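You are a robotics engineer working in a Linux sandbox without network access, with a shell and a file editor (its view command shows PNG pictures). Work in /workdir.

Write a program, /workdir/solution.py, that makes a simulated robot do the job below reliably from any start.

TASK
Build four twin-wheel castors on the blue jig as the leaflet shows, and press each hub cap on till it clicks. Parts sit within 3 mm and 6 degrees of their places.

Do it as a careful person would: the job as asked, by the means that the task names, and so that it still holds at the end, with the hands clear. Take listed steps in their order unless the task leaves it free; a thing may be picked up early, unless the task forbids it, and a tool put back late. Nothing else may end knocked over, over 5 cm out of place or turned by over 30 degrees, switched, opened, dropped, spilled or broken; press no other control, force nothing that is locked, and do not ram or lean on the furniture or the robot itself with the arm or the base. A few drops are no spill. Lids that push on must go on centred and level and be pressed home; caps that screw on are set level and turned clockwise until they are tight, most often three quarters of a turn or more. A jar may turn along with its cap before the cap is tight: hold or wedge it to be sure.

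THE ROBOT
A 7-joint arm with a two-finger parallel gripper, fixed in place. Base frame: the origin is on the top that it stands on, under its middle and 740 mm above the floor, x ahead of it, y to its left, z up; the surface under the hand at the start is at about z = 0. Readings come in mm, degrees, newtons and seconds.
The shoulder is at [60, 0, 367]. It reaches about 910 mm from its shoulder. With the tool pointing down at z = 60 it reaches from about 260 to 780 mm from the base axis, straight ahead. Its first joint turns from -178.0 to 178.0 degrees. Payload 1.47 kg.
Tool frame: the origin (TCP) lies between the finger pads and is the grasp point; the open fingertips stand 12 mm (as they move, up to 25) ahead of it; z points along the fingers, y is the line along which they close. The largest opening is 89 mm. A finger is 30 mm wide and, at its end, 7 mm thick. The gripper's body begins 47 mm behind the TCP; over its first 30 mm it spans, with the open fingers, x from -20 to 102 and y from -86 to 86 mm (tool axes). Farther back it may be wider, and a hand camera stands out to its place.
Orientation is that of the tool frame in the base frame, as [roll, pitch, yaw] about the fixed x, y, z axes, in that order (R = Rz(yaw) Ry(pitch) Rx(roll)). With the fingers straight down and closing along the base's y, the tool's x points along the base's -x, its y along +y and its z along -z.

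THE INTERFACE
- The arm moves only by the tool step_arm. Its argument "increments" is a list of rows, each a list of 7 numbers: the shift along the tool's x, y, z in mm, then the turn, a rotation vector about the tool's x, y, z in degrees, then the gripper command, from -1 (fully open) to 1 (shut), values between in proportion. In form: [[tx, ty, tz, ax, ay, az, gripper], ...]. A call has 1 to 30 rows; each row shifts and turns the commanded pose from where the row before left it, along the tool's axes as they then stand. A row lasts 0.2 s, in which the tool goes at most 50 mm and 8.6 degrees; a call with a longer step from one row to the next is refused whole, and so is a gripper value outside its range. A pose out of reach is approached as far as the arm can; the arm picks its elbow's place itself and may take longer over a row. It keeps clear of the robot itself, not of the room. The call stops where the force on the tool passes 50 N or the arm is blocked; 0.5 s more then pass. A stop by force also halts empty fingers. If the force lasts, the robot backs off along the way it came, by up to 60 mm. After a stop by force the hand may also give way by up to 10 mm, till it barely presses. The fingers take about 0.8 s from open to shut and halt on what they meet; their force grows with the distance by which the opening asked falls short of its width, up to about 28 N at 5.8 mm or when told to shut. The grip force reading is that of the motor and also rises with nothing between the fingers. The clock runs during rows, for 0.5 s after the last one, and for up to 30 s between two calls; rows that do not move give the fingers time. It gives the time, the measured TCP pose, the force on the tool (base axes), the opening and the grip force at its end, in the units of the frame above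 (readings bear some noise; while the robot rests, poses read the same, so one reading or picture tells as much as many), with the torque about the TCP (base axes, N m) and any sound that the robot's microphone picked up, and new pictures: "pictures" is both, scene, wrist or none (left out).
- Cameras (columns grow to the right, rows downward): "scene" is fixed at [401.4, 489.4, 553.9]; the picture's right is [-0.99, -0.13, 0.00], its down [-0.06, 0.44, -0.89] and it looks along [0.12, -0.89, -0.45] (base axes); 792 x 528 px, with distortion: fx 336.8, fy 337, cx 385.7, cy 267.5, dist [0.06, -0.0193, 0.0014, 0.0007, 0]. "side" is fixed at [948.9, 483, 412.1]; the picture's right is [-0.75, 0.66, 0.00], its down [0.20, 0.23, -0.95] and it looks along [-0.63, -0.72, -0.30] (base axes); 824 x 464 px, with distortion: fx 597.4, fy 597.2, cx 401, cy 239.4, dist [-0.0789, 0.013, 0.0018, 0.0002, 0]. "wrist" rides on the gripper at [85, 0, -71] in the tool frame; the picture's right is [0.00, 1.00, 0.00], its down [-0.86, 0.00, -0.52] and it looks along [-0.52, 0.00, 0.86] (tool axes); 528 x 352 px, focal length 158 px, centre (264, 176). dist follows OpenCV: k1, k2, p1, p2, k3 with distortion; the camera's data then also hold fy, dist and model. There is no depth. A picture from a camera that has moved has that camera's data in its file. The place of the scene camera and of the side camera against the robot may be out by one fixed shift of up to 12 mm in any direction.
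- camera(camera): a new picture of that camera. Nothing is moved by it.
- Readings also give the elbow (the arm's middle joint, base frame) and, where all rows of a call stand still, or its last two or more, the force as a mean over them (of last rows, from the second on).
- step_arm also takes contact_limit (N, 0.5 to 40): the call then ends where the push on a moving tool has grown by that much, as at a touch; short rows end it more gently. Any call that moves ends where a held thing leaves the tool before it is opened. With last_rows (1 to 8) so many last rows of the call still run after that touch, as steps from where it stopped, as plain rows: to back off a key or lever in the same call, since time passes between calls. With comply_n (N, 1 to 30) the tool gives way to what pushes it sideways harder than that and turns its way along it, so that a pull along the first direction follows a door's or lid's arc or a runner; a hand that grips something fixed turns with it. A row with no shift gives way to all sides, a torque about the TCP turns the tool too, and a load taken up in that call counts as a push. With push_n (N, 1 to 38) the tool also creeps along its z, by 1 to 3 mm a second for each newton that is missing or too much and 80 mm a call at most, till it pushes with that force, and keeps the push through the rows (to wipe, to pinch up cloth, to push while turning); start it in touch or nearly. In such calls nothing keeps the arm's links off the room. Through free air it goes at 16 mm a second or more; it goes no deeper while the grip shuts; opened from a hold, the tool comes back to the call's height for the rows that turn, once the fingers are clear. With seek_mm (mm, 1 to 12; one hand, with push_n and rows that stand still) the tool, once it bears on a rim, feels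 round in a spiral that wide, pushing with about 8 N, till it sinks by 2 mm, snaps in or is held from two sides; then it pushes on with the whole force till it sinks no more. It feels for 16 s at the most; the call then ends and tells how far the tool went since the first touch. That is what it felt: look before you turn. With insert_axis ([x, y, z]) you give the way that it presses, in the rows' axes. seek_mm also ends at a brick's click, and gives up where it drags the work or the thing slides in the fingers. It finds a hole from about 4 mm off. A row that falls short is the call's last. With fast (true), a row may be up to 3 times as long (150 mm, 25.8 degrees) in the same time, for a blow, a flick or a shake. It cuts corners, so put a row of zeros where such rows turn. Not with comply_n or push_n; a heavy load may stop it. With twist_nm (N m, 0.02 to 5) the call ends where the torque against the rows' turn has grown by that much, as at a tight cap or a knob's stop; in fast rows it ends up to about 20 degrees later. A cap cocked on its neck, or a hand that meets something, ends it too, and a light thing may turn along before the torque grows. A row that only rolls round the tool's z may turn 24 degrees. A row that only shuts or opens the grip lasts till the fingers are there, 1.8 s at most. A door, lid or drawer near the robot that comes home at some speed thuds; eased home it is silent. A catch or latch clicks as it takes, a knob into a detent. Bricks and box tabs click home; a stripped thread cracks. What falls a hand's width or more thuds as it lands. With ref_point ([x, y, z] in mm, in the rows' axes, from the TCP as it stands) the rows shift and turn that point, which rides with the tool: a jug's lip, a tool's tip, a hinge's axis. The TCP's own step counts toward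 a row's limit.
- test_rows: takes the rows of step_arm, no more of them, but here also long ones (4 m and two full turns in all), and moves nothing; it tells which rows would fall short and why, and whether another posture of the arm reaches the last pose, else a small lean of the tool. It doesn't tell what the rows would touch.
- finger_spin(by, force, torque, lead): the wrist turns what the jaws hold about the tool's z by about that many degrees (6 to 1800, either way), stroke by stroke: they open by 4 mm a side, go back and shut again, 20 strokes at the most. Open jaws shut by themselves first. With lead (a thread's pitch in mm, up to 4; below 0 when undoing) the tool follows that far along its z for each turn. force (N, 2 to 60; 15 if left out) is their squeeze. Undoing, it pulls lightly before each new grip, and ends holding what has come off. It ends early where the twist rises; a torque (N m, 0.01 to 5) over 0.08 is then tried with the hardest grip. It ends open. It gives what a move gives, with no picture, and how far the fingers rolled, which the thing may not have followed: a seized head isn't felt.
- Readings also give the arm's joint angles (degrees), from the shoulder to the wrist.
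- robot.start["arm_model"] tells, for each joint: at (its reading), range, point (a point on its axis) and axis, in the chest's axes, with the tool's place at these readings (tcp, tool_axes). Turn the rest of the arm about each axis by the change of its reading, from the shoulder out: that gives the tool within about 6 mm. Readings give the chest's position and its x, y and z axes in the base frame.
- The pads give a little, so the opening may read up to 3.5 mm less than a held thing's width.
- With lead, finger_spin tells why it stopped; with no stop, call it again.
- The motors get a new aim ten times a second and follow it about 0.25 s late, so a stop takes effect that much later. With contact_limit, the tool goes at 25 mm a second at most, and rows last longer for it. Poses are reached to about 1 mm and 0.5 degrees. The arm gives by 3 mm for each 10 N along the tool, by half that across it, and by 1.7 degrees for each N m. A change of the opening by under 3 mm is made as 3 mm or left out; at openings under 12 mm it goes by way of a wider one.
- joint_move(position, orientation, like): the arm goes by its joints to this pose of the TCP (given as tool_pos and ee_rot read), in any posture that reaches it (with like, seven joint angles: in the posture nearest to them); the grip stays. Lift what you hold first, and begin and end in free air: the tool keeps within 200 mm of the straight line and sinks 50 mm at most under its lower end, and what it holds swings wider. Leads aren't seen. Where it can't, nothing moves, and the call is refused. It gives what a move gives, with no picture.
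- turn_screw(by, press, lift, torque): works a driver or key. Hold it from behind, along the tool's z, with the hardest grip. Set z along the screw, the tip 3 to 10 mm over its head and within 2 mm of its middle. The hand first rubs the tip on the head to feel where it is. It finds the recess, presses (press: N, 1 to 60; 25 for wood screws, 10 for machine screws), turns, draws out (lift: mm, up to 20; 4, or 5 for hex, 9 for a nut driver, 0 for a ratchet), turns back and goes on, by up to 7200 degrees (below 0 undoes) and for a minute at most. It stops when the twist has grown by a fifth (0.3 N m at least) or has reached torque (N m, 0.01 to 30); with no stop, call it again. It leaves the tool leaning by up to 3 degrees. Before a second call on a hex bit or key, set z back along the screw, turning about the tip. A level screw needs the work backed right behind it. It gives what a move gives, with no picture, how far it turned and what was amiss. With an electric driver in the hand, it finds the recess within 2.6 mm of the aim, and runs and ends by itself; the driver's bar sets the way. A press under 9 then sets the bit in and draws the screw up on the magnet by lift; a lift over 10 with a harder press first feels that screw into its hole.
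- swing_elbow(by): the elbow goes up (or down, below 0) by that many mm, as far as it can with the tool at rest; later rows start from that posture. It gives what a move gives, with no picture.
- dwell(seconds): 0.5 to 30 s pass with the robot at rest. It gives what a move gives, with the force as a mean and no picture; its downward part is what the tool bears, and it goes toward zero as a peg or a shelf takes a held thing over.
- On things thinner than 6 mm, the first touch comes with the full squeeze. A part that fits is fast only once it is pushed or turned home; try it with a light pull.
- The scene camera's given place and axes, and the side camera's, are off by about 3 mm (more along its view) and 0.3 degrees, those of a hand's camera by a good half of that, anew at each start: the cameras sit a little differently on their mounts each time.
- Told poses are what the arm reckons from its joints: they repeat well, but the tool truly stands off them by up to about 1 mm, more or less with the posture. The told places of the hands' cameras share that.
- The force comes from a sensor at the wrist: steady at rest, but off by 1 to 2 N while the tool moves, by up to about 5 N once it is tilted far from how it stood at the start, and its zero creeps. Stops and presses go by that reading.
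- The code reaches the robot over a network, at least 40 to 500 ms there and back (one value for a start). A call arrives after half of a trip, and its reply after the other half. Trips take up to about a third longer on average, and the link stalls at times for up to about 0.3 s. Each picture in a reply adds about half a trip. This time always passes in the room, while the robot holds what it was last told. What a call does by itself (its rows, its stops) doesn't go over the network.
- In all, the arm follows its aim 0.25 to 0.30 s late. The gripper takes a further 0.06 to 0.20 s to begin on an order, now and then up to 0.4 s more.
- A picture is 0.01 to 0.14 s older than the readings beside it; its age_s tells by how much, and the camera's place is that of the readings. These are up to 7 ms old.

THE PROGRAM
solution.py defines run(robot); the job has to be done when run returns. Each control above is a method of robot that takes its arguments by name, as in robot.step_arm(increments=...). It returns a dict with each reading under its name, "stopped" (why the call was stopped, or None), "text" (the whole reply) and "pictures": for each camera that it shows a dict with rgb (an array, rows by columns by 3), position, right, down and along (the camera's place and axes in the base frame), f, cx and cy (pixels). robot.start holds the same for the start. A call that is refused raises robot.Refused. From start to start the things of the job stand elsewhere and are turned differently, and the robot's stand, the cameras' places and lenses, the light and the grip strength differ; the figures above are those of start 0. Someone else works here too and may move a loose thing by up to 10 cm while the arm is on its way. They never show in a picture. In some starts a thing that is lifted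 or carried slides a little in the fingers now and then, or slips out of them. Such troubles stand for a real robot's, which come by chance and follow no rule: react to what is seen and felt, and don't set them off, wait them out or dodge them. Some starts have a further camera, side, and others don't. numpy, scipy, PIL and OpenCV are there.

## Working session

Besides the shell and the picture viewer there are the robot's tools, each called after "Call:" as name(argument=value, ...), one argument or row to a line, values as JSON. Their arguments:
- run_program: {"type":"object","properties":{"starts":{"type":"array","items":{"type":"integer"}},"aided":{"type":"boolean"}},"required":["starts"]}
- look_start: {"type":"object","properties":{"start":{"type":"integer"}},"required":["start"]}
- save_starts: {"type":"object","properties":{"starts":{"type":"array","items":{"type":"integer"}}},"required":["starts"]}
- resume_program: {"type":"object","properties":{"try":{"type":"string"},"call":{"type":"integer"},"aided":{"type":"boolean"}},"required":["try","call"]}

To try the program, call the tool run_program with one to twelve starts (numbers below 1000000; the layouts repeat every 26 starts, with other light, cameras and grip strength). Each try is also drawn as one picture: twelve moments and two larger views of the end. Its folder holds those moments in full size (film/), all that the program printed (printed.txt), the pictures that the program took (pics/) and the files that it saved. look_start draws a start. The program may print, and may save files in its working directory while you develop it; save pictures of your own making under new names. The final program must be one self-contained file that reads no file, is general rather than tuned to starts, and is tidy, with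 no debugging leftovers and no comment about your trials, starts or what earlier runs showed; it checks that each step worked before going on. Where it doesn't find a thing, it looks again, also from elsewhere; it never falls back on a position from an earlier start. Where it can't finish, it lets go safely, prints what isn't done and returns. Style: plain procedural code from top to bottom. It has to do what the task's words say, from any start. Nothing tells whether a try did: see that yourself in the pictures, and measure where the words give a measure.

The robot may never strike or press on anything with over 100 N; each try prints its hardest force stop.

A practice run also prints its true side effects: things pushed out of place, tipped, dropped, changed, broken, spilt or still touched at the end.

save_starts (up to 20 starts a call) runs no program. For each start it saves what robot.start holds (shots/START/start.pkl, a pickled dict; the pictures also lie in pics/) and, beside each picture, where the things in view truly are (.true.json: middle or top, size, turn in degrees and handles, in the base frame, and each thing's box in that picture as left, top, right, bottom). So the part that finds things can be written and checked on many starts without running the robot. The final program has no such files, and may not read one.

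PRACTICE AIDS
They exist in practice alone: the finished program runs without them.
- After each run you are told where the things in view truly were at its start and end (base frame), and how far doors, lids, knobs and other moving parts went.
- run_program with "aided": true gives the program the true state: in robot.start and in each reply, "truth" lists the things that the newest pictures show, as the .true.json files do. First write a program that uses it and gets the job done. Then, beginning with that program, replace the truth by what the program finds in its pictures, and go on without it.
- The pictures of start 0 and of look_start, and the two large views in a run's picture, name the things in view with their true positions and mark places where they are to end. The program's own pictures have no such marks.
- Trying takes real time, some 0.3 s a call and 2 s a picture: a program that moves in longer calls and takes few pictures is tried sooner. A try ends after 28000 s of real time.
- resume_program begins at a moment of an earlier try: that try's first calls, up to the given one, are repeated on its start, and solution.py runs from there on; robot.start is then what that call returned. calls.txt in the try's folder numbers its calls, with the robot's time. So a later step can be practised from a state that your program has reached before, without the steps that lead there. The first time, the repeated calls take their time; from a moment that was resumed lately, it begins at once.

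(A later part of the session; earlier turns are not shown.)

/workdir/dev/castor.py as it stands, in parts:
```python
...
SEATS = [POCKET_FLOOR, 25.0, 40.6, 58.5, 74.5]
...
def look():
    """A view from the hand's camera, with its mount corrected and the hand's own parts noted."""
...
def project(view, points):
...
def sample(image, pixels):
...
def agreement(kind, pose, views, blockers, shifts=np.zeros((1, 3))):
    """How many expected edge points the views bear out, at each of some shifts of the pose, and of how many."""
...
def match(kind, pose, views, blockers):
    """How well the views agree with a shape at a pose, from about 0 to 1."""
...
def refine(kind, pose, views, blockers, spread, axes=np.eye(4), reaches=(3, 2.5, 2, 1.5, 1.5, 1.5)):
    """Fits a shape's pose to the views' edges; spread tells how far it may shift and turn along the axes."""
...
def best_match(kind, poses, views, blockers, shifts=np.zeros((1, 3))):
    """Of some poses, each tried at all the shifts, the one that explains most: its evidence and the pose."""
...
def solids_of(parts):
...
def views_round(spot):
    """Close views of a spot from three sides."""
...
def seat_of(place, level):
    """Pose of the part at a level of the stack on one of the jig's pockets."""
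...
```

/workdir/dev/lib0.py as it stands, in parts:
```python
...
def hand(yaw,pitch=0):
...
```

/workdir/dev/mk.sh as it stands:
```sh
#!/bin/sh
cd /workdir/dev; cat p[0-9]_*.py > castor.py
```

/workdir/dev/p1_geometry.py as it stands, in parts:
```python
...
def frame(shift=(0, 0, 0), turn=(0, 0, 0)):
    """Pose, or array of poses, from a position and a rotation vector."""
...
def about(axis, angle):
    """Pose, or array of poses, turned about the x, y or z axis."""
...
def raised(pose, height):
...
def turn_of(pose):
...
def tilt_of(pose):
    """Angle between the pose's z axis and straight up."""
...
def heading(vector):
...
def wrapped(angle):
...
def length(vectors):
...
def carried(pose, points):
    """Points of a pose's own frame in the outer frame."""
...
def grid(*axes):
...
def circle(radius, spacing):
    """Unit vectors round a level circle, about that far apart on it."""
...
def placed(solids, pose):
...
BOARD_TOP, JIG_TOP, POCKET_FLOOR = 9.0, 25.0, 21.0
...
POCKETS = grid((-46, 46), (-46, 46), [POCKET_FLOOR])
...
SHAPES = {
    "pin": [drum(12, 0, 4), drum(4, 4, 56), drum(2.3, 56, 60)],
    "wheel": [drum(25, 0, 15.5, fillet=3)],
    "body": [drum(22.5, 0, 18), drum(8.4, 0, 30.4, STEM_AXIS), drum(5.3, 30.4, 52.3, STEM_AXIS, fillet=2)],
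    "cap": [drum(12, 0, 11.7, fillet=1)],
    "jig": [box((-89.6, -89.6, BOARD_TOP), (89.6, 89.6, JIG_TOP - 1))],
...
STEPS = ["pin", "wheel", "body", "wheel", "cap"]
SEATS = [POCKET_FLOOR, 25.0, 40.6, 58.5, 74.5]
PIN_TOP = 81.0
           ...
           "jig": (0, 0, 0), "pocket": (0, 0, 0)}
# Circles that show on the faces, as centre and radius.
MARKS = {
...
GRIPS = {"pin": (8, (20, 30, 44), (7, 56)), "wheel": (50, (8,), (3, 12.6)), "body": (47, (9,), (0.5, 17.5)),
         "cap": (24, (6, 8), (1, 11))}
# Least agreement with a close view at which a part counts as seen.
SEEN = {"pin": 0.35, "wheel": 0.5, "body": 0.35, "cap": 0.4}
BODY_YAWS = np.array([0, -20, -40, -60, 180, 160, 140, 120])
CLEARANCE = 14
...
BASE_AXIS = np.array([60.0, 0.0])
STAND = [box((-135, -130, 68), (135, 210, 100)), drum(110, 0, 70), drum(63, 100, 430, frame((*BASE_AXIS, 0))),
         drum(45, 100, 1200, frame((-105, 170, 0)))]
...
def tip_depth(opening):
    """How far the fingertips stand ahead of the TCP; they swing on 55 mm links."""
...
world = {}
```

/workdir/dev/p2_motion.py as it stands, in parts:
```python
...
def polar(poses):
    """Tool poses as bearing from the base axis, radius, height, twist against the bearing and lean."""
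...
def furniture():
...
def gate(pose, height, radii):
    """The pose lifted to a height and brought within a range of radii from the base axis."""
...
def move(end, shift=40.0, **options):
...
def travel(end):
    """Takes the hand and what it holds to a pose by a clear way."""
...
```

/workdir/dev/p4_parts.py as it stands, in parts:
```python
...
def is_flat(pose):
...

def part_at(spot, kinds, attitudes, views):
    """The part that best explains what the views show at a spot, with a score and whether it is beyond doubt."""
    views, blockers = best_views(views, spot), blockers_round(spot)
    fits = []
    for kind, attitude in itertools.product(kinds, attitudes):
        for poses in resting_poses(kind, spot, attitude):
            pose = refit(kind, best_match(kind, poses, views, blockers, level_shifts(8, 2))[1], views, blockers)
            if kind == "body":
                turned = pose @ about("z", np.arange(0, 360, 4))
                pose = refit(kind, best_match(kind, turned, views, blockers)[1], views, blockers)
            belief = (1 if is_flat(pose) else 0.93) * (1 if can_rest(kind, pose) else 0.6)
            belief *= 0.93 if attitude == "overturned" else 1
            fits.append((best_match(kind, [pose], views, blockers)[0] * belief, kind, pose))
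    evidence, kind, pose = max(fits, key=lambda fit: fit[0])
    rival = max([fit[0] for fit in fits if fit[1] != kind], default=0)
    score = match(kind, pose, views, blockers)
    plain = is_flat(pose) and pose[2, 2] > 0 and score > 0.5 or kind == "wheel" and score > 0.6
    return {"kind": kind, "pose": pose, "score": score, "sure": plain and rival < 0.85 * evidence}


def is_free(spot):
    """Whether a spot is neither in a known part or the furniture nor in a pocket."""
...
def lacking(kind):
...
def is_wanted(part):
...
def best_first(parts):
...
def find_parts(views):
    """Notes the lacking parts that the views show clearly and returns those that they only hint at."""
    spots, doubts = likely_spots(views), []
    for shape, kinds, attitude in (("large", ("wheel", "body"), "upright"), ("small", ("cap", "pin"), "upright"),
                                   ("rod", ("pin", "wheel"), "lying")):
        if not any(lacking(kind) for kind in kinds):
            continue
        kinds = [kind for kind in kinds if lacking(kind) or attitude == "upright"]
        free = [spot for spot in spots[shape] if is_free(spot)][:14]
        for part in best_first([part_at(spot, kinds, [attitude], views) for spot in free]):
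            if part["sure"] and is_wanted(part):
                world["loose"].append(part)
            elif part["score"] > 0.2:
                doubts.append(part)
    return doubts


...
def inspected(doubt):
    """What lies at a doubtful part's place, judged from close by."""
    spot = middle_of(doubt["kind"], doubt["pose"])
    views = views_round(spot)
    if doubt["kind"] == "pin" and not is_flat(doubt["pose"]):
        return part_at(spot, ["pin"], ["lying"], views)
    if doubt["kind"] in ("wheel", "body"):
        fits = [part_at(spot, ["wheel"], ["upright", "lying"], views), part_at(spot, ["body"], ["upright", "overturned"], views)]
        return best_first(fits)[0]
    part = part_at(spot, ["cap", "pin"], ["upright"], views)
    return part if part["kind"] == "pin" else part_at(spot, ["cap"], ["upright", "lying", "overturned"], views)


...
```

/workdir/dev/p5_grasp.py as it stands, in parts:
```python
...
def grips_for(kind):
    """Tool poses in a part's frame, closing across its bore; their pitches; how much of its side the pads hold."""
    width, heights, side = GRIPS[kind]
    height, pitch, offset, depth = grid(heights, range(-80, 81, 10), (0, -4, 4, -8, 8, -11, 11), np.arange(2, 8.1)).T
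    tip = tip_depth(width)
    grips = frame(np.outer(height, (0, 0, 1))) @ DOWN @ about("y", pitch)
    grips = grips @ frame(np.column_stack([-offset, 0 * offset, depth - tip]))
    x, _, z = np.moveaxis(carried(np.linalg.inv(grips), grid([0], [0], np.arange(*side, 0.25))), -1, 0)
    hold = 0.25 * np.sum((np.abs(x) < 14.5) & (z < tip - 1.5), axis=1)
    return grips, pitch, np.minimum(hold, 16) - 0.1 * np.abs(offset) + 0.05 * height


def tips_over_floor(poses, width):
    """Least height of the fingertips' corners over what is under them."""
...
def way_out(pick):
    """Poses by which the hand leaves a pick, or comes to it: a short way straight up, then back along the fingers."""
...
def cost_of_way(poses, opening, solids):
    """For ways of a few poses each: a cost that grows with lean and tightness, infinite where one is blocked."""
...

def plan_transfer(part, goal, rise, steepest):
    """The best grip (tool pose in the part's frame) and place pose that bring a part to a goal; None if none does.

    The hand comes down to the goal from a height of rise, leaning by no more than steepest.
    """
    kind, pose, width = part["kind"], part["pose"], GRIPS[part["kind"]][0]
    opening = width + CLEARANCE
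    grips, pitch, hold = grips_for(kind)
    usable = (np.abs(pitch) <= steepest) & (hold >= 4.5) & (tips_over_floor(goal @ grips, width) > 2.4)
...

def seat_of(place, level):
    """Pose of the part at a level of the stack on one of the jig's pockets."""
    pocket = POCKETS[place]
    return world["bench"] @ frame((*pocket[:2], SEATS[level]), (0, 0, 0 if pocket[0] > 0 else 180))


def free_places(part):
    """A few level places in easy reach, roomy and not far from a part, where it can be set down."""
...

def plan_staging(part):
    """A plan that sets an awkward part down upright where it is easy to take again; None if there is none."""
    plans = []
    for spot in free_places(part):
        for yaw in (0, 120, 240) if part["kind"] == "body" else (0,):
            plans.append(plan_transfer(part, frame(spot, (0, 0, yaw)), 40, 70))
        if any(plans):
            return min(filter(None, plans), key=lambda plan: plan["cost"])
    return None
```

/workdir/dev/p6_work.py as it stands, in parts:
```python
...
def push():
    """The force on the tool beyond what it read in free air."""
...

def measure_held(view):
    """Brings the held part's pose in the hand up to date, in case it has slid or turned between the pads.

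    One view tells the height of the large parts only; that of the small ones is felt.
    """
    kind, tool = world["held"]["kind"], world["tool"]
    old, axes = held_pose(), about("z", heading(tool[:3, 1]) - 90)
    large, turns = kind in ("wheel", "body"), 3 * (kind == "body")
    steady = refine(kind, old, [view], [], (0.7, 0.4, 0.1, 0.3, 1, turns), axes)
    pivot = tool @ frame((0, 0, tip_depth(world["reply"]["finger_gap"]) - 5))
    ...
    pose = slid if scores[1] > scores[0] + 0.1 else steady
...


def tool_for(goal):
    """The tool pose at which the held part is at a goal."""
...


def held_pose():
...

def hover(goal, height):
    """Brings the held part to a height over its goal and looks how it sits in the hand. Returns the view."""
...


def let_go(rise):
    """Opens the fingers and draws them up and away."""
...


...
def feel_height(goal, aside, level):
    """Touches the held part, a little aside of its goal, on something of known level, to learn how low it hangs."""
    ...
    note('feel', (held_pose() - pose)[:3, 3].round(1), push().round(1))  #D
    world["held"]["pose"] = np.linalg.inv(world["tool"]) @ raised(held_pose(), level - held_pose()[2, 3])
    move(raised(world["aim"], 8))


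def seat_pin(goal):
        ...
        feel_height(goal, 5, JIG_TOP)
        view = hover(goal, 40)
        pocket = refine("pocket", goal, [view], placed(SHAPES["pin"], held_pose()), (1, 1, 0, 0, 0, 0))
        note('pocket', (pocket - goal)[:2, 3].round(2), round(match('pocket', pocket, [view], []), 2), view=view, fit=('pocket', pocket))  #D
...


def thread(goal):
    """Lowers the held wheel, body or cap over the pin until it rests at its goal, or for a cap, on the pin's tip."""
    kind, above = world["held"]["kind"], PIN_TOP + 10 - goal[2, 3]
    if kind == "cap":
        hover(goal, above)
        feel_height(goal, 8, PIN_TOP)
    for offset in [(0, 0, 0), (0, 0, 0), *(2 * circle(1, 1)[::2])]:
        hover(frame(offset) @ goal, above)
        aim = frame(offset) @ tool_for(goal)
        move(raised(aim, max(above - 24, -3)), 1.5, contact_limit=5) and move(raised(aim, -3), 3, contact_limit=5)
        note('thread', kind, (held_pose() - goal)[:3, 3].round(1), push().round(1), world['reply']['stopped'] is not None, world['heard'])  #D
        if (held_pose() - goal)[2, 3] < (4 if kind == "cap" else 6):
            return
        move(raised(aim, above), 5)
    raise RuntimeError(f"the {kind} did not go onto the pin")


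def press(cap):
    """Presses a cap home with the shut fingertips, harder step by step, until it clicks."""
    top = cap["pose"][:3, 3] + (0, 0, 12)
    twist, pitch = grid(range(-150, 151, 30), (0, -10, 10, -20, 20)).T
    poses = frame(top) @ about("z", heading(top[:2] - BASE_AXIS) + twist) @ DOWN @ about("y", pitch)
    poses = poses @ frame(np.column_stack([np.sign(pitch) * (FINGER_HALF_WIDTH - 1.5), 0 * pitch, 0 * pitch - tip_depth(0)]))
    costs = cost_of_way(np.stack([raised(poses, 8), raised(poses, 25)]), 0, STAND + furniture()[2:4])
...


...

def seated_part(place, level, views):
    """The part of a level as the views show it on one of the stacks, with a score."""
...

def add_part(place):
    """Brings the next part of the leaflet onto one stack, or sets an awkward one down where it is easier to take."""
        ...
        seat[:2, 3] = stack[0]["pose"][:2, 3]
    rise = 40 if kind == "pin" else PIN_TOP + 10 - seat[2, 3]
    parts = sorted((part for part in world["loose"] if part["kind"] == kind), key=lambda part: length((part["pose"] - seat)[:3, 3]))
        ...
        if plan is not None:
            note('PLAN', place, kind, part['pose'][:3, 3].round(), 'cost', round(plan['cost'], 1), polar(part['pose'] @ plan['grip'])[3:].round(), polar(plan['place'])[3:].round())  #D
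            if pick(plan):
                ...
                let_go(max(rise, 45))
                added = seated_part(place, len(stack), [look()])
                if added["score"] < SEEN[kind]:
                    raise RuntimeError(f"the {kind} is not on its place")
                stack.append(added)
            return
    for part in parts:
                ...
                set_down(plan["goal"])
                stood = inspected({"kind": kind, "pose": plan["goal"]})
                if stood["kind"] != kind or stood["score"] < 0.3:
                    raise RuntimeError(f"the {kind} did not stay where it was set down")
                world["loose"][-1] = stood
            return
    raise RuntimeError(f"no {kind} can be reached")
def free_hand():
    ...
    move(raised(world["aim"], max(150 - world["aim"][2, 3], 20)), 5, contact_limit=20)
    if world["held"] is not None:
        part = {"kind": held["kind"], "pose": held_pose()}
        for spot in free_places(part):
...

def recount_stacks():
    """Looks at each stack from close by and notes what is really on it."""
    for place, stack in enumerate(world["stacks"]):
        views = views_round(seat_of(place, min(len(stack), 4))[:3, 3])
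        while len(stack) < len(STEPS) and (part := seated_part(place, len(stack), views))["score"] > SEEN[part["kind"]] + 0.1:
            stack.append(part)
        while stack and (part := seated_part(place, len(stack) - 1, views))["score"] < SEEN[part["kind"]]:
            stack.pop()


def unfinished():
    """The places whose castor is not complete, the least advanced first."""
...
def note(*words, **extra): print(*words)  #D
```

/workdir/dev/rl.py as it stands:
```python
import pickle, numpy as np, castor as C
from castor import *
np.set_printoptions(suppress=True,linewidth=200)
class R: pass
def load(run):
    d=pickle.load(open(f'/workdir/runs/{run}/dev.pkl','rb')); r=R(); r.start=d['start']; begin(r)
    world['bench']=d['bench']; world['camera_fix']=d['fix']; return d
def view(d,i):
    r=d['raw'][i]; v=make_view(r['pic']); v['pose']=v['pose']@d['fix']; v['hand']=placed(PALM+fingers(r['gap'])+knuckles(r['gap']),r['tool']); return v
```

```bash
cd /workdir/dev && python - <<'E'
s=open('p6_work.py').read()
old=s[s.index("def measure_held("):s.index("def tool_for(")]
new='''def measure_held(view, felt):
    """Brings the held part's pose up to date, in case it has turned between the pads or, unless felt, slid down."""
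    kind, tool = world["held"]["kind"], world["tool"]
    old, axes = held_pose(), about("z", heading(tool[:3, 1]) - 90)
    turns, depth = 3 * (kind == "body"), 0 if felt else 30 if kind == "pin" else 10
    pose = refine(kind, old, [view], [], (1, 0.4, 0, 0.3, 1, turns), axes)
    s0 = match(kind, pose, [view], []); p0 = slid = pose  #D
    if kind != "cap":
        pivot = tool @ frame((0, 0, tip_depth(world["reply"]["finger_gap"]) - 5))
        swung = pivot @ about("y", np.arange(-30, 31, 3)) @ np.linalg.inv(pivot) @ old
        slid = best_match(kind, swung, [view], [], grid([0], [0], np.arange(-depth, 1)))[1]
        slid = refine(kind, slid, [view], [], (1, 0.4, 0 if felt else 1, 0.3, 3, turns), axes)
        if match(kind, slid, [view], []) > match(kind, pose, [view], []) + 0.08:
            pose = slid
    note('held', kind, np.round([s0, match(kind, slid, [view], [])], 2), *[((p - old)[:3, 3] @ axes[:3, :3]).round(1) for p in (p0, slid)], *[(turn_of(p @ np.linalg.inv(old)) @ axes[:3, :3]).round(1) for p in (p0, slid)], 'SLID' * (pose is not p0), view=view, fit=(kind, pose))  #D
    world["held"]["pose"] = np.linalg.inv(tool) @ pose


'''
s=s.replace(old,new)
old=s[s.index("def hover("):s.index("def let_go(")]
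new='''def hover(goal, height, felt=False):
    """Brings the held part to a height over its goal and looks how it sits in the hand. Returns the view."""
    travel(raised(tool_for(goal), height))
    view = look()
    measure_held(view, felt)
    travel(raised(tool_for(goal), height))
    return view


def note_touch(level):
    """Corrects the held part's height in the hand, now that its underside touches something at a known level."""
    world["held"]["pose"] = np.linalg.inv(world["tool"]) @ raised(held_pose(), level - held_pose()[2, 3])


'''
s=s.replace(old,new)
s=s.replace('''    world["held"]["pose"] = np.linalg.inv(world["tool"]) @ raised(held_pose(), level - held_pose()[2, 3])
    move(raised(world["aim"], 8))''','''    note_touch(level)
    move(raised(world["aim"], 8))''')
s=s.replace("        view = hover(goal, 40)\n","        view = hover(goal, 40, felt=True)\n")
old=s[s.index("def thread("):s.index("def press(")]
new='''def thread(goal):
    """Lowers the held wheel, body or cap over the pin until it rests at its goal. After a miss it tries beside."""
    kind, above = world["held"]["kind"], PIN_TOP + 12 - goal[2, 3]
    felt = kind == "cap"
    if felt:
        hover(goal, above)
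        feel_height(goal, 8, PIN_TOP)
    for offset in [(0, 0, 0), (0, 0, 0), *(2 * circle(1, 1)[::2])]:
        hover(frame(offset) @ goal, above, felt)
        aim = frame(offset) @ tool_for(goal)
        if move(raised(aim, max(above - 24, -3)), 1.5, contact_limit=5):
            move(raised(aim, -3), 3, contact_limit=5)
        note('thread', kind, (held_pose() - goal)[:3, 3].round(1), push().round(1), world['reply']['stopped'] is not None, world['heard'])  #D
        if (held_pose() - goal)[2, 3] < (4 if kind == "cap" else 8):
            return
        if not felt and abs(held_pose()[2, 3] - PIN_TOP) < 6:
            note_touch(PIN_TOP)
            felt = True
        move(raised(aim, above), 5)
    raise RuntimeError(f"the {kind} did not go onto the pin")


'''
s=s.replace(old,new).replace("PIN_TOP + 10 - seat","PIN_TOP + 12 - seat")

old=s[s.index("def seated_part("):s.index("def add_part(")]
new='''def seen_stack(place, views):
    """The parts that are on one of the jig's pockets, going by which stack explains the views best."""
    known = world["stacks"][place]
    around = STAND + solids_of(sum([stack for stack in world["stacks"] if stack is not known], []))
    parts = []
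    for level, kind in enumerate(STEPS):
        pose, blockers = seat_of(place, level), around + solids_of(parts)
        if level < len(known) - 1:
            parts.append(known[level])
            continue
        pose = best_match(kind, pose @ about("z", np.arange(-40, 41, 4) if kind == "body" else [0]), views, blockers)[1]
        parts.append({"kind": kind, "pose": refine(kind, pose, views, blockers, (1, 1, 0, 0, 0, 10 * (kind == "body")))})
    evidence = np.zeros(len(STEPS) + 1)
    for height in range(1, len(STEPS) + 1):
        for part in parts[:height]:
            others = solids_of([other for other in parts[:height] if other is not part])
            total, count = agreement(part["kind"], part["pose"], views, around + others)
            evidence[height] += total[0] - 0.3 * count
    top = parts[max(evidence.argmax() - 1, 0)]  #D
    note('check', len(known), '->', evidence.argmax(), evidence.round(), (top['pose'] - seat_of(place, 0))[:2, 3].round(1), turn_of(np.linalg.inv(seat_of(place, 0)) @ top['pose'])[2].round(1), view=views[0], fit=(top['kind'], top['pose']))  #D
    return parts[:evidence.argmax()]


'''
s=s.replace(old,new)
s=s.replace('''                added = seated_part(place, len(stack), [look()])
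                if added["score"] < SEEN[kind]:
                    raise RuntimeError(f"the {kind} is not on its place")
                stack.append(added)
''','''                seen = seen_stack(place, [look()])
                if len(seen) <= len(stack):
                    raise RuntimeError(f"the {kind} is not on its place")
                stack.append(seen[len(stack)])
''')
old=s[s.index("def recount_stacks("):s.index("def unfinished(")]
new='''def recount_stacks():
    """Looks at each stack that is not finished from close by and notes what is really on it."""
    for place in sorted(unfinished()):
        level = min(len(world["stacks"][place]), len(STEPS) - 1)
        world["stacks"][place] = seen_stack(place, views_round(seat_of(place, level)[:3, 3]))


'''
s=s.replace(old,new)
s=s.replace('''    if world["held"] is not None:
        part = {"kind"''','''    move(gate(world["aim"], 0, (280, 640)), 10, contact_limit=20)
    if world["held"] is not None:
        part = {"kind"''')
open('p6_work.py','w').write(s)

s=open('p1_geometry.py').read()
s=s.replace('''# Least agreement with a close view at which a part counts as seen.
SEEN = {"pin": 0.35, "wheel": 0.5, "body": 0.35, "cap": 0.4}
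''','').replace("SEATS = [POCKET_FLOOR, 25.0,","SEATS = [POCKET_FLOOR, 25.4,")
open('p1_geometry.py','w').write(s)
E
./mk.sh; cat > t_stack.py <<'E'
from rl import *
import sys,time
for run in sys.argv[1:]:
    d=load(run); L=[l for l in d['log'] if l[1]=='check']; seen=set()
    for n,_,fit,parts in L:
        place=length(carried(world['bench'],POCKETS)[:,:2]-fit[1][:2,3]).argmin()
        if (n,place) in seen: continue
        seen.add((n,place))
        world['stacks']=[sorted([p for p in parts if length(p['pose'][:2,3]-seat_of(k,0)[:2,3])<5],key=lambda p:p['pose'][2,3])[:4] for k in range(4)]
        C.note=lambda *a,**k: print(run,n,fit[0],*a)
        seen_stack(place,[view(d,n)])
E
OMP_NUM_THREADS=1 python t_stack.py 019_start22 | cut -c13-; OMP_NUM_THREADS=1 python t_stack.py 020_start17 | cut -c13- | head -32
```

```text
21 pin check 1 -> 1 [  0.  23. -30. -25. -64. -71.] [-0.2  0.2] -0.0
25 pin check 1 -> 1 [  0.  26. -27. -24. -40. -50.] [ 0.4 -0.1] 0.0
29 pin check 1 -> 1 [  0.  24. -34. -28. -58. -59.] [-0.3 -0.5] 0.0
33 pin check 1 -> 1 [  0.  33. -20. -30. -54. -61.] [0.3 0. ] -0.0
36 wheel check 2 -> 2 [  0.  -3.  62.  29. -17. -20.] [-0.9 -0.2] 0.0
39 wheel check 2 -> 2 [  0.   0.  59.  23.  -8. -19.] [-0.1  1. ] 0.0
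42 wheel check 2 -> 2 [  0. -15.  61.   5. -29. -27.] [-0.7 -0.5] 0.0
45 wheel check 2 -> 2 [  0.  10.  65.  28. -12. -21.] [-0.  -0.7] -0.0
48 body check 3 -> 3 [  0. -14. -19.  45.  11.   8.] [ 1.3 -0. ] -1.1
51 body check 3 -> 3 [  0. -12. -16.  52.  10.  -6.] [0.7 0. ] 0.6
54 body check 3 -> 3 [  0. -12. -15.  48.   6.  -5.] [ 0.6 -0.8] -0.5
57 body check 3 -> 3 [  0. -12.  -9.  55.  20.   6.] [ 0.3 -0.1] 0.2
60 wheel check 4 -> 5 [  0. -26. -34.  38. 105. 111.] [1.1 0.5] -0.0
63 wheel check 4 -> 5 [  0. -29. -36.  38. 107. 110.] [0.8 0.2] -0.0
66 wheel check 4 -> 4 [  0. -27. -29.  21.  96.  89.] [ 0.1 -0.6] 0.0
69 wheel check 4 -> 5 [  0. -22. -24.  40. 102. 108.] [0.9 0.1] 0.0
73 cap check 4 -> 5 [  0. -35. -38.  21.  82. 108.] [0.7 0.2] -0.0
77 cap check 4 -> 5 [  0. -21. -17.  44.  94. 111.] [0.5 0.9] 0.0
21 pin check 0 -> 1 [  0.  29. -30. -29. -60. -64.] [-0.1 -0.5] 0.0
25 pin check 0 -> 1 [  0.  24. -31. -36. -54. -66.] [0.8 0.6] 0.0
29 pin check 0 -> 1 [  0.  27. -23. -32. -54. -57.] [ 0.1 -0.4] 0.0
33 pin check 0 -> 1 [  0.  30. -27. -30. -54. -58.] [-0.7  0.1] -0.0
36 wheel check 1 -> 2 [  0.   2.  63.  26.  -9. -11.] [-0.7 -0.5] -0.0
39 wheel check 1 -> 2 [  0.  -1.  67.  15.  -5. -17.] [-0.1  0.1] -0.0
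42 wheel check 1 -> 2 [  0.   4.  60.  21. -14. -24.] [ 0.1 -0.7] -0.0
45 wheel check 1 -> 2 [  0.  -2.  67.   3. -16. -26.] [-0.4  0.1] -0.0
48 body check 2 -> 3 [  0. -11.  -5.  57.   6.  -2.] [ 1.4 -0.9] -0.7
51 body check 2 -> 3 [ 0. -8.  1. 65. 20.  6.] [0.7 0.3] -1.5
54 body check 2 -> 3 [  0. -12. -17.  53.  13.   1.] [0.5 0.2] -1.3
57 body check 2 -> 3 [  0. -12.  -8.  73.  38.  28.] [-1.2  0.8] -0.9
60 wheel check 3 -> 4 [  0. -23. -29.  28. 101.  95.] [-0.1 -1. ] 0.0
63 wheel check 3 -> 4 [  0. -26. -33.  29.  93.  82.] [1.7 1.1] -0.0
66 wheel check 3 -> 5 [  0. -24. -35.  30.  88.  97.] [ 0.9 -0. ] -0.0
70 cap check 4 -> 5 [ 0. -1. 12. 36. 77. 78.] [-0.4 -0.3] -0.0
73 cap check 4 -> 4 [  0. -33. -50.  15.  86.  77.] [0.8 1.9] -0.0
76 cap check 4 -> 5 [  0. -22. -22.  42.  97.  98.] [-0.2  0.5] -0.0
79 wheel check 3 -> 3 [  0. -12.  -2.  65.  37.  30.] [-0.7  0.6] -1.0
94 cap check 4 -> 5 [ 0. -3. 12. 33. 73. 75.] [-0.4 -0.4] -0.0
97 cap check 4 -> 4 [  0. -28. -49.  21.  90.  82.] [0.6 1.9] 0.0
100 cap check 4 -> 5 [  0. -24. -19.  36.  86.  91.] [-0.3  0.6] -0.0
103 wheel check 3 -> 3 [ 0. -9. -0. 64. 31. 21.] [-0.9  0.4] -0.6
118 cap check 4 -> 5 [ 0. -4. 12. 33. 69. 72.] [-0.2 -0.2] -0.0
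121 cap check 4 -> 4 [  0. -31. -50.  19.  88.  74.] [0.8 2.1] 0.0
124 cap check 4 -> 5 [  0. -20. -20.  42.  92.  94.] [-0.2  0.2] -0.0
127 wheel check 3 -> 3 [  0. -11.  -7.  59.  32.  23.] [-1.   0.5] -0.7
142 cap check 4 -> 4 [ 0. -1. 12. 41. 83. 81.] [-1.  -0.2] -0.0
145 cap check 4 -> 4 [  0. -32. -49.  19.  89.  79.] [0.7 2. ] 0.0
148 cap check 4 -> 4 [  0. -21. -18.  40.  96.  93.] [-0.7  1.7] 0.0
151 wheel check 3 -> 3 [  0. -10.  -7.  63.  32.  25.] [-0.9  0.3] -0.7
166 cap check 4 -> 5 [ 0. -3. 12. 36. 76. 77.] [-0.3 -0.3] -0.0
```

```bash
cd /workdir/dev && cat > t_plain.py <<'E'
from rl import *
import sys,time
def rough(pose,v):
    pts=carried(pose,np.vstack([circle(r,1)*r for r in (0.5,2,4,6,8)])+(0,0,11.7))
    return np.log(sample(v['image'],project(v,pts)).mean(axis=1)+15).std()
for run in sys.argv[1:]:
    d=load(run); out={}
    for n,what,fit,parts in d['log']:
        if what=='check' and fit[1][2,3]>55:
            p=fit[1].copy(); p[2,3]=SEATS[4]; out.setdefault('check '+fit[0],[]).append(round(float(rough(p,view(d,n))),2))
        if what=='track' and fit[0]=='cap': out.setdefault('track',[]).append(round(float(rough(fit[1],view(d,n))),2))
    for k,v in out.items(): print(run,k,v[:14])
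E
OMP_NUM_THREADS=1 python t_plain.py 019_start22 020_start17 020_start10 020_start22
```

```text
019_start22 check wheel [0.43, 0.41, 0.5, 0.43]
019_start22 track [0.02, 0.02]
019_start22 check cap [0.01, 0.13]
020_start17 check wheel [0.43, 0.47, 0.36, 0.36, 0.29, 0.25, 0.38, 0.31, 0.23, 0.38, 0.31, 0.23, 0.38, 0.3]
020_start17 check cap [0.39, 0.39, 0.36, 0.29, 0.42, 0.37, 0.32, 0.37, 0.38, 0.31, 0.38, 0.38, 0.31, 0.38]
020_start10 check wheel [0.31, 0.22, 0.16, 0.48, 0.47, 0.34, 0.42, 0.23, 0.32, 0.48, 0.22, 0.32, 0.47, 0.23]
020_start10 check cap [0.23, 0.23, 0.26, 0.26, 0.32, 0.22, 0.25, 0.32, 0.23, 0.25, 0.32, 0.25, 0.25, 0.31]
020_start22 check wheel [0.43, 0.42, 0.45, 0.45, 0.37]
020_start22 track [0.02]
020_start22 check cap [0.41, 0.41, 0.31, 0.31, 0.33, 0.36, 0.36, 0.43, 0.31, 0.31, 0.31, 0.35, 0.43, 0.3]
```

```bash
cd /workdir/dev && python - <<'E'
s=open('p6_work.py').read()
old=s[s.index("    evidence = np.zeros(len(STEPS) + 1)"):s.index("def add_part(")]
new='''    evidence = np.zeros(len(STEPS))
    for height in range(1, len(STEPS)):
        for part in parts[:height]:
            others = solids_of([other for other in parts[:height] if other is not part])
            total, count = agreement(part["kind"], part["pose"], views, around + others)
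            evidence[height] += total[0] - 0.3 * count
    capped = evidence.argmax() == len(STEPS) - 1 and has_plain_top(parts[-1]["pose"], views)
    top = parts[max(evidence.argmax() + capped - 1, 0)]  #D
    note('check', len(known), '->', evidence.argmax() + capped, evidence.round(), (top['pose'] - seat_of(place, 0))[:2, 3].round(1), turn_of(np.linalg.inv(seat_of(place, 0)) @ top['pose'])[2].round(1), view=views[0], fit=(top['kind'], top['pose']))  #D
    return parts[:evidence.argmax() + capped]


'''
s=s.replace(old,new)
s=s.replace('''                stood = inspected({"kind": kind, "pose": plan["goal"]})
''','''                stood = inspected(world["loose"].pop())
''').replace('''                world["loose"][-1] = stood
''','''                world["loose"].append(stood)
''')
open('p6_work.py','w').write(s)

s=open('p4_parts.py').read()
s=s.replace('''def part_at(''','''def has_plain_top(pose, views):
    """Whether the views show an even face, with neither bore nor pin, where the top of a cap would be."""
    points = carried(pose, np.vstack([radius * circle(radius, 1) for radius in (0.5, 2, 4, 6, 8)]) + (0, 0, 11.7))
    return np.median([np.log(sample(view["image"], project(view, points)).mean(axis=1) + 15).std() for view in views]) < 0.09


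def part_at(''')
s=s.replace('''    for kind, attitude in itertools.product(kinds, attitudes):
        for poses in resting_poses(kind, spot, attitude):''','''    for kind, attitude in itertools.product(kinds, attitudes):
        for poses in resting_poses(kind, spot, attitude) if attitude in ATTITUDES[kind] else []:''')
s=s.replace('''    return {"kind": kind, "pose": pose, "score": score, "sure": plain and''','''    plain = plain and (kind != "cap" or has_plain_top(pose, views))
    return {"kind": kind, "pose": pose, "score": score, "sure": plain and''')
old=s[s.index("    for shape, kinds, attitude in"):s.index("            if part[\"sure\"] and is_wanted(part):")]
new='''    for shape, kinds, attitudes in (("large", ("wheel", "body"), ("upright", "overturned")),
                                    ("small", ("cap", "pin"), ("upright",)), ("rod", ("pin", "wheel"), ("lying",))):
        if not any(lacking(kind) for kind in kinds):
            continue
        kinds = [kind for kind in kinds if lacking(kind) or shape != "rod"]
        free = [spot for spot in spots[shape] if is_free(spot)][:14]
        for part in best_first([part_at(spot, kinds, attitudes, views) for spot in free]):
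'''
s=s.replace(old,new)
old=s[s.index('''        fits = [part_at(spot, ["wheel"]'''):s.index('''    part = part_at(spot, ["cap", "pin"]''')]
s=s.replace(old,'''        return part_at(spot, ["wheel", "body"], ["upright", "lying", "overturned"], views)
''')
s=s.replace('''["cap"], ["upright", "lying", "overturned"], views)''','''["cap"], ATTITUDES["cap"], views)''')
open('p4_parts.py','w').write(s)

s=open('p1_geometry.py').read()
s=s.replace("# Circles that show",'''ATTITUDES = {"pin": ("upright", "lying"), "wheel": ("upright", "lying"), "body": ("upright", "overturned"),
             "cap": ("upright", "lying", "overturned")}
# Circles that show''')
open('p1_geometry.py','w').write(s)

s=open('p5_grasp.py').read()
s=s.replace("grid(heights, range(-80, 81, 10),","grid(heights, range(-150, 151, 10),")
old=s[s.index("def plan_transfer("):s.index("def seat_of(")]
new='''def approaches(kind, pose, grips, steepest):
    """Turns about a resting part's bore, the tool poses for each turn and grip, and which of them can be used."""
    downhill = 0 if is_flat(pose) else heading(pose[2, :2])
    turns = about("z", BODY_YAWS if kind == "body" else downhill + np.arange(0, 360, 15))
    poses = pose @ turns[:, None] @ grips
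    usable = (np.abs(poses[..., 2, 1]) < 0.2) & (180 - tilt_of(poses) < steepest + 1)
    usable[usable] = tips_over_floor(poses[usable], GRIPS[kind][0]) > 2.4 if usable.any() else False
    return turns, poses, usable


def plan_transfer(part, goal, rise, steepest):
    """The best grip (tool pose in the part's frame) and goal pose that bring a part to a goal; None if none does.

    The hand comes down to the goal from a height of rise, leaning by no more than steepest.
    """
    kind, opening = part["kind"], GRIPS[part["kind"]][0] + CLEARANCE
    grips, pitch, hold = grips_for(kind)
    turns, picks, can_pick = approaches(kind, part["pose"], grips, 72)
    _, places, can_place = approaches(kind, goal, grips, steepest)
    possible = can_pick & can_place.any(axis=0) & (hold >= 4.5)
    options = [(row, np.argmax(hold * choice)) for row in range(len(turns)) for value in np.unique(pitch)
               for choice in [possible[row] & (pitch == value)] if choice.any()]
    if not options:
        return None
    rows, columns = np.transpose(options)
    others = [other for other in sum(world["stacks"], world["loose"]) if other is not part]
    things = STAND + furniture()[2:4] + solids_of(others)
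    costs = cost_of_way(way_out(picks[rows, columns]), opening, things + solids_of([part])) + 40 / hold[columns]
    best, plan, place_costs = np.inf, None, {}
    for cost, row, column in sorted(zip(costs, rows, columns)):
        if cost + 3 >= best:
            break
        if column not in place_costs:
            way = np.stack([raised(places[:, column], height) for height in np.linspace(0, rise, 4)])
            place_costs[column] = np.where(can_place[:, column], cost_of_way(way, opening, things + placed(SHAPES[kind], goal)), np.inf)
        choice = row if kind == "body" else place_costs[column].argmin()
        if cost + place_costs[column][choice] < best:
            best, grip = cost + place_costs[column][choice], turns[row] @ grips[column]
            plan = {"part": part, "grip": grip, "goal": places[choice, column] @ np.linalg.inv(grip), "cost": best}
    return plan


'''
s=s.replace(old,new)
old=s[s.index("def plan_staging("):]
new='''def plan_staging(part):
    """A plan that sets an awkward part down where it is easier to take: upright or, failing that, on its side."""
    kind = part["kind"]
    for attitude, spot in itertools.product(ATTITUDES[kind][:2], free_places(part)):
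        bearing = heading(spot[:2] - BASE_AXIS)
        if attitude == "upright":
            goals = frame(spot) @ about("z", bearing + np.arange(0, 360, 120 if kind == "body" else 360))
        else:
            goals = resting_poses(kind, spot, attitude)[0]
            goals = goals[np.argsort(np.abs(wrapped(heading(goals[:, :2, 2]) - bearing - 180)))[[0, 11, 12]]]
        plans = [plan for goal in goals if (plan := plan_transfer(part, goal, 40, 70))]
        if plans:
            return min(plans, key=lambda plan: plan["cost"])
    return None
'''
s=s.replace(old,new)
open('p5_grasp.py','w').write(s)
s=open('p6_work.py').read()
s=s.replace("polar(plan['place'])","polar(plan['goal'] @ plan['grip'])")
open('p6_work.py','w').write(s)
E
./mk.sh; cat > t_b.py <<'E'
from rl import *
import time
d=load('020_start5'); world['loose']=d['stocks'][-1][1]; world['stacks']=d['stacks']
part=[p for p in world['loose'] if p['kind']=='pin'][0]
for k in range(3):
    t=time.process_time()
    plan=plan_transfer(part,seat_of(3,0),40,30) if tilt_of(part['pose'])<25 else None
    direct=plan is not None
    plan=plan or plan_staging(part)
    print(direct,round(time.process_time()-t,1),plan['cost'],polar(part['pose']@plan['grip']).round(),polar(plan['goal']@plan['grip']).round(),plan['goal'][:3,3].round(),tilt_of(plan['goal']).round())
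    part['pose']=plan['goal']
E
OMP_NUM_THREADS=1 python t_b.py
```

```text
False 0.9 17.02956970540582 [ 72. 629.  28.  17.   0.  -1.] [ 94. 505.  29. 116.   1.   0.] [ 66. 525.  13.] 99.0
False 0.2 87.08516965660522 [ 93. 508.  32. 117. -35. -18.] [ 90. 499.  31.  62.  53. -28.] [ 40. 510.   0.] 0.0
True 0.2 13.633293425067876 [ 92. 511.  63.  -0.  -0.   0.] [ 39. 342.  84.   6.  -0.  -0.] [326. 216.  21.] 0.0
```

Call:
run_program(
  starts=[31,43,36,27],
  aided=true,
)

```text
start 31: the program did not end by itself; ended at 29812 s after 22724 calls; force stops 0; side effects: none; picture: runs/021_start31/film.png
truly, at the start (base frame, mm): axle pin middle [152.0, 486.0, 39.0], turned 101.0 degrees; orange wheel middle [147.0, 330.0, 17.0], turned 99.0 degrees; orange wheel middle [275.0, 334.0, 17.0], turned 174.0 degrees; castor body middle [362.0, 324.0, 18.0], turned -90.0 degrees; axle pin middle [185.0, -155.0, 39.0], turned -90.0 degrees; orange wheel middle [157.0, 45.0, 17.0], turned 180.0 degrees; orange wheel middle [265.0, 15.0, 17.0], turned -90.0 degrees; castor body middle [362.0, 14.0, 18.0], turned -90.0 degrees; axle pin middle [251.0, 584.0, 8.0], turned 171.0 degrees; orange wheel middle [129.0, 402.0, 14.0], turned -94.0 degrees; orange wheel middle [265.0, 407.0, 17.0], turned -90.0 degrees; castor body middle [384.0, 409.0, 18.0], turned 142.0 degrees; axle pin middle [245.0, -155.0, 39.0], turned -90.0 degrees; orange wheel middle [185.0, -67.0, 17.0], turned -90.0 degrees; orange wheel middle [265.0, -67.0, 17.0], turned -90.0 degrees; castor body middle [362.0, -74.0, 18.0], turned -90.0 degrees
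truly, at the end (base frame, mm): axle pin middle [234.0, 216.0, 51.0], turned 71.0 degrees; orange wheel middle [147.0, 330.0, 17.0], turned 99.0 degrees; orange wheel middle [275.0, 334.0, 17.0], turned 174.0 degrees; castor body middle [362.0, 324.0, 18.0], turned -90.0 degrees; axle pin middle [326.0, 124.0, 51.0], turned -15.0 degrees; orange wheel middle [157.0, 45.0, 17.0], turned 180.0 degrees; orange wheel middle [265.0, 15.0, 17.0], turned -90.0 degrees; castor body middle [362.0, 14.0, 18.0], turned -90.0 degrees; axle pin middle [2.0, 451.0, 8.0], turned 11.0 degrees; orange wheel middle [129.0, 402.0, 14.0], turned -94.0 degrees; orange wheel middle [265.0, 407.0, 17.0], turned -90.0 degrees; castor body middle [384.0, 409.0, 18.0], turned 142.0 degrees; axle pin middle [234.0, 124.0, 51.0], turned -15.0 degrees; orange wheel middle [185.0, -67.0, 17.0], turned -90.0 degrees; orange wheel middle [265.0, -67.0, 17.0], turned -90.0 degrees; castor body middle [362.0, -74.0, 18.0], turned -90.0 degrees

start 43: the program ran to its end; ended at 2010 s after 1395 calls; force stops 0; side effects: none; picture: runs/021_start43/film.png
truly, at the start (base frame, mm): axle pin middle [122.0, 332.0, 30.0], turned 144.0 degrees; orange wheel middle [163.0, 116.0, 17.0], turned 69.0 degrees; orange wheel middle [265.0, 125.0, 17.0], turned -90.0 degrees; castor body middle [362.0, 124.0, 18.0], turned -90.0 degrees; axle pin middle [185.0, -355.0, 39.0], turned -90.0 degrees; orange wheel middle [130.0, -169.0, 14.0], turned 82.0 degrees; orange wheel middle [238.0, -163.0, 17.0], turned 88.0 degrees; castor body middle [358.0, -185.0, 18.0], turned 164.0 degrees; axle pin middle [170.0, 336.0, 39.0], turned 147.0 degrees; orange wheel middle [156.0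, 231.0, 17.0], turned 30.0 degrees; orange wheel middle [283.0, 202.0, 17.0], turned -84.0 degrees; castor body middle [377.0, 227.0, 18.0], turned 171.0 degrees; axle pin middle [286.0, -395.0, 39.0], turned 177.0 degrees; orange wheel middle [185.0, -267.0, 17.0], turned -90.0 degrees; orange wheel middle [265.0, -267.0, 17.0], turned -90.0 degrees; castor body middle [362.0, -274.0, 18.0], turned -90.0 degrees
truly, at the end (base frame, mm): axle pin middle [326.0, 15.0, 51.0], turned 64.0 degrees; orange wheel middle [235.0, 16.0, 66.0], turned 69.0 degrees; orange wheel middle [234.0, 16.0, 33.0], turned -121.0 degrees; castor body middle [219.0, 16.0, 50.0], turned 91.0 degrees; axle pin middle [234.0, -76.0, 51.0], turned -39.0 degrees; orange wheel middle [234.0, -77.0, 66.0], turned 96.0 degrees; orange wheel middle [233.0, -77.0, 33.0], turned 134.0 degrees; castor body middle [218.0, -76.0, 50.0], turned 90.0 degrees; axle pin middle [234.0, 16.0, 51.0], turned 71.0 degrees; orange wheel middle [326.0, 16.0, 66.0], turned -30.0 degrees; orange wheel middle [326.0, 15.0, 33.0], turned -116.0 degrees; castor body middle [341.0, 15.0, 50.0], turned -89.0 degrees; axle pin middle [326.0, -76.0, 51.0], turned -137.0 degrees; orange wheel middle [327.0, -76.0, 66.0], turned -45.0 degrees; orange wheel middle [326.0, -75.0, 33.0], turned -45.0 degrees; castor body middle [342.0, -77.0, 50.0], turned -90.0 degrees
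Looking again: the arm stopped early (the held thing left the tool; the commanded pose is now the measured one).
Looking again: the body is no longer where it was.
Looking again: the fingers met something on the way to the cap.
Looking again: the fingers met something on the way to the cap.
Looking again: the fingers met something on the way to the cap.
Looking again: the fingers met something on the way to the cap.
All four castors are built.
stacks [5, 5, 5, 5] cpu 192 views 222

start 36: the program ran to its end; ended at 1513 s after 915 calls; force stops 0; side effects: none; picture: runs/021_start36/film.png
truly, at the start (base frame, mm): axle pin middle [772.0, 244.0, 39.0], turned -114.0 degrees; orange wheel middle [502.0, 240.0, 17.0], turned -135.0 degrees; orange wheel middle [559.0, 184.0, 17.0], turned -135.0 degrees; castor body middle [627.0, 115.0, 18.0], turned -135.0 degrees; axle pin middle [163.0, -99.0, 39.0], turned -135.0 degrees; orange wheel middle [283.0, 21.0, 17.0], turned -135.0 degrees; orange wheel middle [339.0, -35.0, 17.0], turned -135.0 degrees; castor body middle [407.0, -105.0, 18.0], turned -135.0 degrees; axle pin middle [579.0, 368.0, 39.0], turned 104.0 degrees; orange wheel middle [612.0, 439.0, 13.0], turned 62.0 degrees; orange wheel middle [617.0, 242.0, 17.0], turned -135.0 degrees; castor body middle [742.0, 179.0, 18.0], turned 132.0 degrees; axle pin middle [205.0, -141.0, 39.0], turned -135.0 degrees; orange wheel middle [225.0, -37.0, 17.0], turned -135.0 degrees; orange wheel middle [281.0, -93.0, 17.0], turned -135.0 degrees; castor body middle [358.0, -178.0, 18.0], turned -7.0 degrees
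truly, at the end (base frame, mm): axle pin middle [526.0, 64.0, 51.0], turned -113.0 degrees; orange wheel middle [525.0, 64.0, 33.0], turned -150.0 degrees; orange wheel middle [460.0, 128.0, 33.0], turned -137.0 degrees; castor body middle [450.0, 140.0, 50.0], turned 45.0 degrees; axle pin middle [460.0, -1.0, 51.0], turned -123.0 degrees; orange wheel middle [459.0, -1.0, 33.0], turned -137.0 degrees; orange wheel middle [394.0, 63.0, 33.0], turned -122.0 degrees; castor body middle [382.0, 73.0, 50.0], turned 56.0 degrees; axle pin middle [460.0, 129.0, 51.0], turned 89.0 degrees; orange wheel middle [526.0, 64.0, 66.0], turned 76.0 degrees; orange wheel middle [460.0, 129.0, 66.0], turned 179.0 degrees; castor body middle [536.0, 52.0, 50.0], turned -135.0 degrees; axle pin middle [394.0, 64.0, 51.0], turned -74.0 degrees; orange wheel middle [460.0, -1.0, 66.0], turned -135.0 degrees; orange wheel middle [395.0, 64.0, 66.0], turned -120.0 degrees; castor body middle [470.0, -13.0, 50.0], turned -136.0 degrees
All four castors are built.
stacks [5, 5, 5, 5] cpu 65 views 120

start 27: the program ran to its end; ended at 1314 s after 881 calls; force stops 0; side effects: none; picture: runs/021_start27/film.png
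truly, at the start (base frame, mm): axle pin middle [607.0, 354.0, 39.0], turned -151.0 degrees; orange wheel middle [479.0, 274.0, 17.0], turned -57.0 degrees; orange wheel middle [559.0, 184.0, 17.0], turned -135.0 degrees; castor body middle [627.0, 115.0, 18.0], turned -135.0 degrees; axle pin middle [163.0, -99.0, 39.0], turned -135.0 degrees; orange wheel middle [238.0, 124.0, 8.0], turned 67.0 degrees; orange wheel middle [339.0, -35.0, 17.0], turned -135.0 degrees; castor body middle [420.0, -126.0, 18.0], turned -62.0 degrees; axle pin middle [614.0, 410.0, 39.0], turned 44.0 degrees; orange wheel middle [560.0, 298.0, 17.0], turned -135.0 degrees; orange wheel middle [711.0, 144.0, 17.0], turned -59.0 degrees; castor body middle [738.0, 239.0, 18.0], turned 45.0 degrees; axle pin middle [255.0, -154.0, 39.0], turned -122.0 degrees; orange wheel middle [225.0, -37.0, 17.0], turned -135.0 degrees; orange wheel middle [281.0, -93.0, 17.0], turned -135.0 degrees; castor body middle [345.0, -167.0, 18.0], turned -135.0 degrees
truly, at the end (base frame, mm): axle pin middle [460.0, 129.0, 51.0], turned -170.0 degrees; orange wheel middle [460.0, 129.0, 66.0], turned -100.0 degrees; orange wheel middle [461.0, 128.0, 33.0], turned -134.0 degrees; castor body middle [449.0, 140.0, 50.0], turned 48.0 degrees; axle pin middle [460.0, -1.0, 51.0], turned -118.0 degrees; orange wheel middle [395.0, 63.0, 66.0], turned 58.0 degrees; orange wheel middle [395.0, 63.0, 33.0], turned -120.0 degrees; castor body middle [384.0, 75.0, 50.0], turned 44.0 degrees; axle pin middle [525.0, 64.0, 51.0], turned 28.0 degrees; orange wheel middle [525.0, 64.0, 66.0], turned 165.0 degrees; orange wheel middle [525.0, 64.0, 33.0], turned -44.0 degrees; castor body middle [535.0, 52.0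, 50.0], turned -137.0 degrees; axle pin middle [395.0, 63.0, 51.0], turned -62.0 degrees; orange wheel middle [460.0, -1.0, 66.0], turned -134.0 degrees; orange wheel middle [460.0, -1.0, 33.0], turned -105.0 degrees; castor body middle [471.0, -13.0, 50.0], turned -135.0 degrees
Looking again: the arm stopped early (stopped in row 5: the held thing left the tool; the commanded pose is now the measured one).
All four castors are built.
stacks [5, 5, 5, 5] cpu 90 views 119
```

```bash
cd /workdir/runs; ls -d 02*; du -sh 021_start31; df -h /workdir | tail -1; grep "STAGE\|TROUBLE\|insp" 021_start31/log.txt | head -14 | cut -c1-200
```

```text
020_start10
020_start17
020_start22
020_start5
021_start27
021_start31
021_start36
021_start43
711M	021_start31
/dev/vda        252G  4.1G   78G   6% /
 124.9 v17 insp pin 0.59 -> pin 0.63 tilt 99.0 [-29. 415.   8.]
 302.9 v30 STAGE pin [252. 556.  12.] cost 17.0 [17.  0. -1.] [-27. 460.  13.] [-116.   -1.    0.]
 347.6 v34 insp pin 0 -> pin 0.49 tilt 99.0 [-280.  280.    8.]
 347.6 v34 STAGE pin [-27. 461.  13.] cost 15.0 [63. -1.  0.] [-24. 479.  13.] [ 0. -0.  1.]
 390.2 v38 insp pin 0 -> pin 0.49 tilt 99.0 [-299.  281.    8.]
 390.2 v38 STAGE pin [-23. 481.  12.] cost 14.2 [-0.  0.  1.] [-24. 479.  13.] [ 0. -0.  1.]
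 431.7 v42 insp pin 0 -> pin 0.48 tilt 99.0 [-301.  280.    8.]
 431.7 v42 STAGE pin [-25. 479.  13.] cost 14.2 [ 1. -0.  1.] [-24. 479.  13.] [ 0. -0.  1.]
 472.0 v46 insp pin 0 -> pin 0.51 tilt 99.0 [-299.  281.    8.]
 472.0 v46 STAGE pin [-23. 480.  13.] cost 14.2 [ 0. -0.  1.] [-24. 479.  13.] [ 0. -0.  1.]
 513.7 v50 insp pin 0 -> pin 0.53 tilt 99.0 [-298.  280.    8.]
 513.7 v50 STAGE pin [-22. 480.  13.] cost 14.2 [-1.  0.  1.] [-24. 479.  13.] [ 0. -0.  1.]
 554.8 v54 insp pin 0 -> pin 0.52 tilt 99.0 [-299.  280.    8.]
 554.8 v54 STAGE pin [-23. 479.  13.] cost 14.2 [ 0. -0.  1.] [-24. 479.  13.] [ 0. -0.  1.]
```

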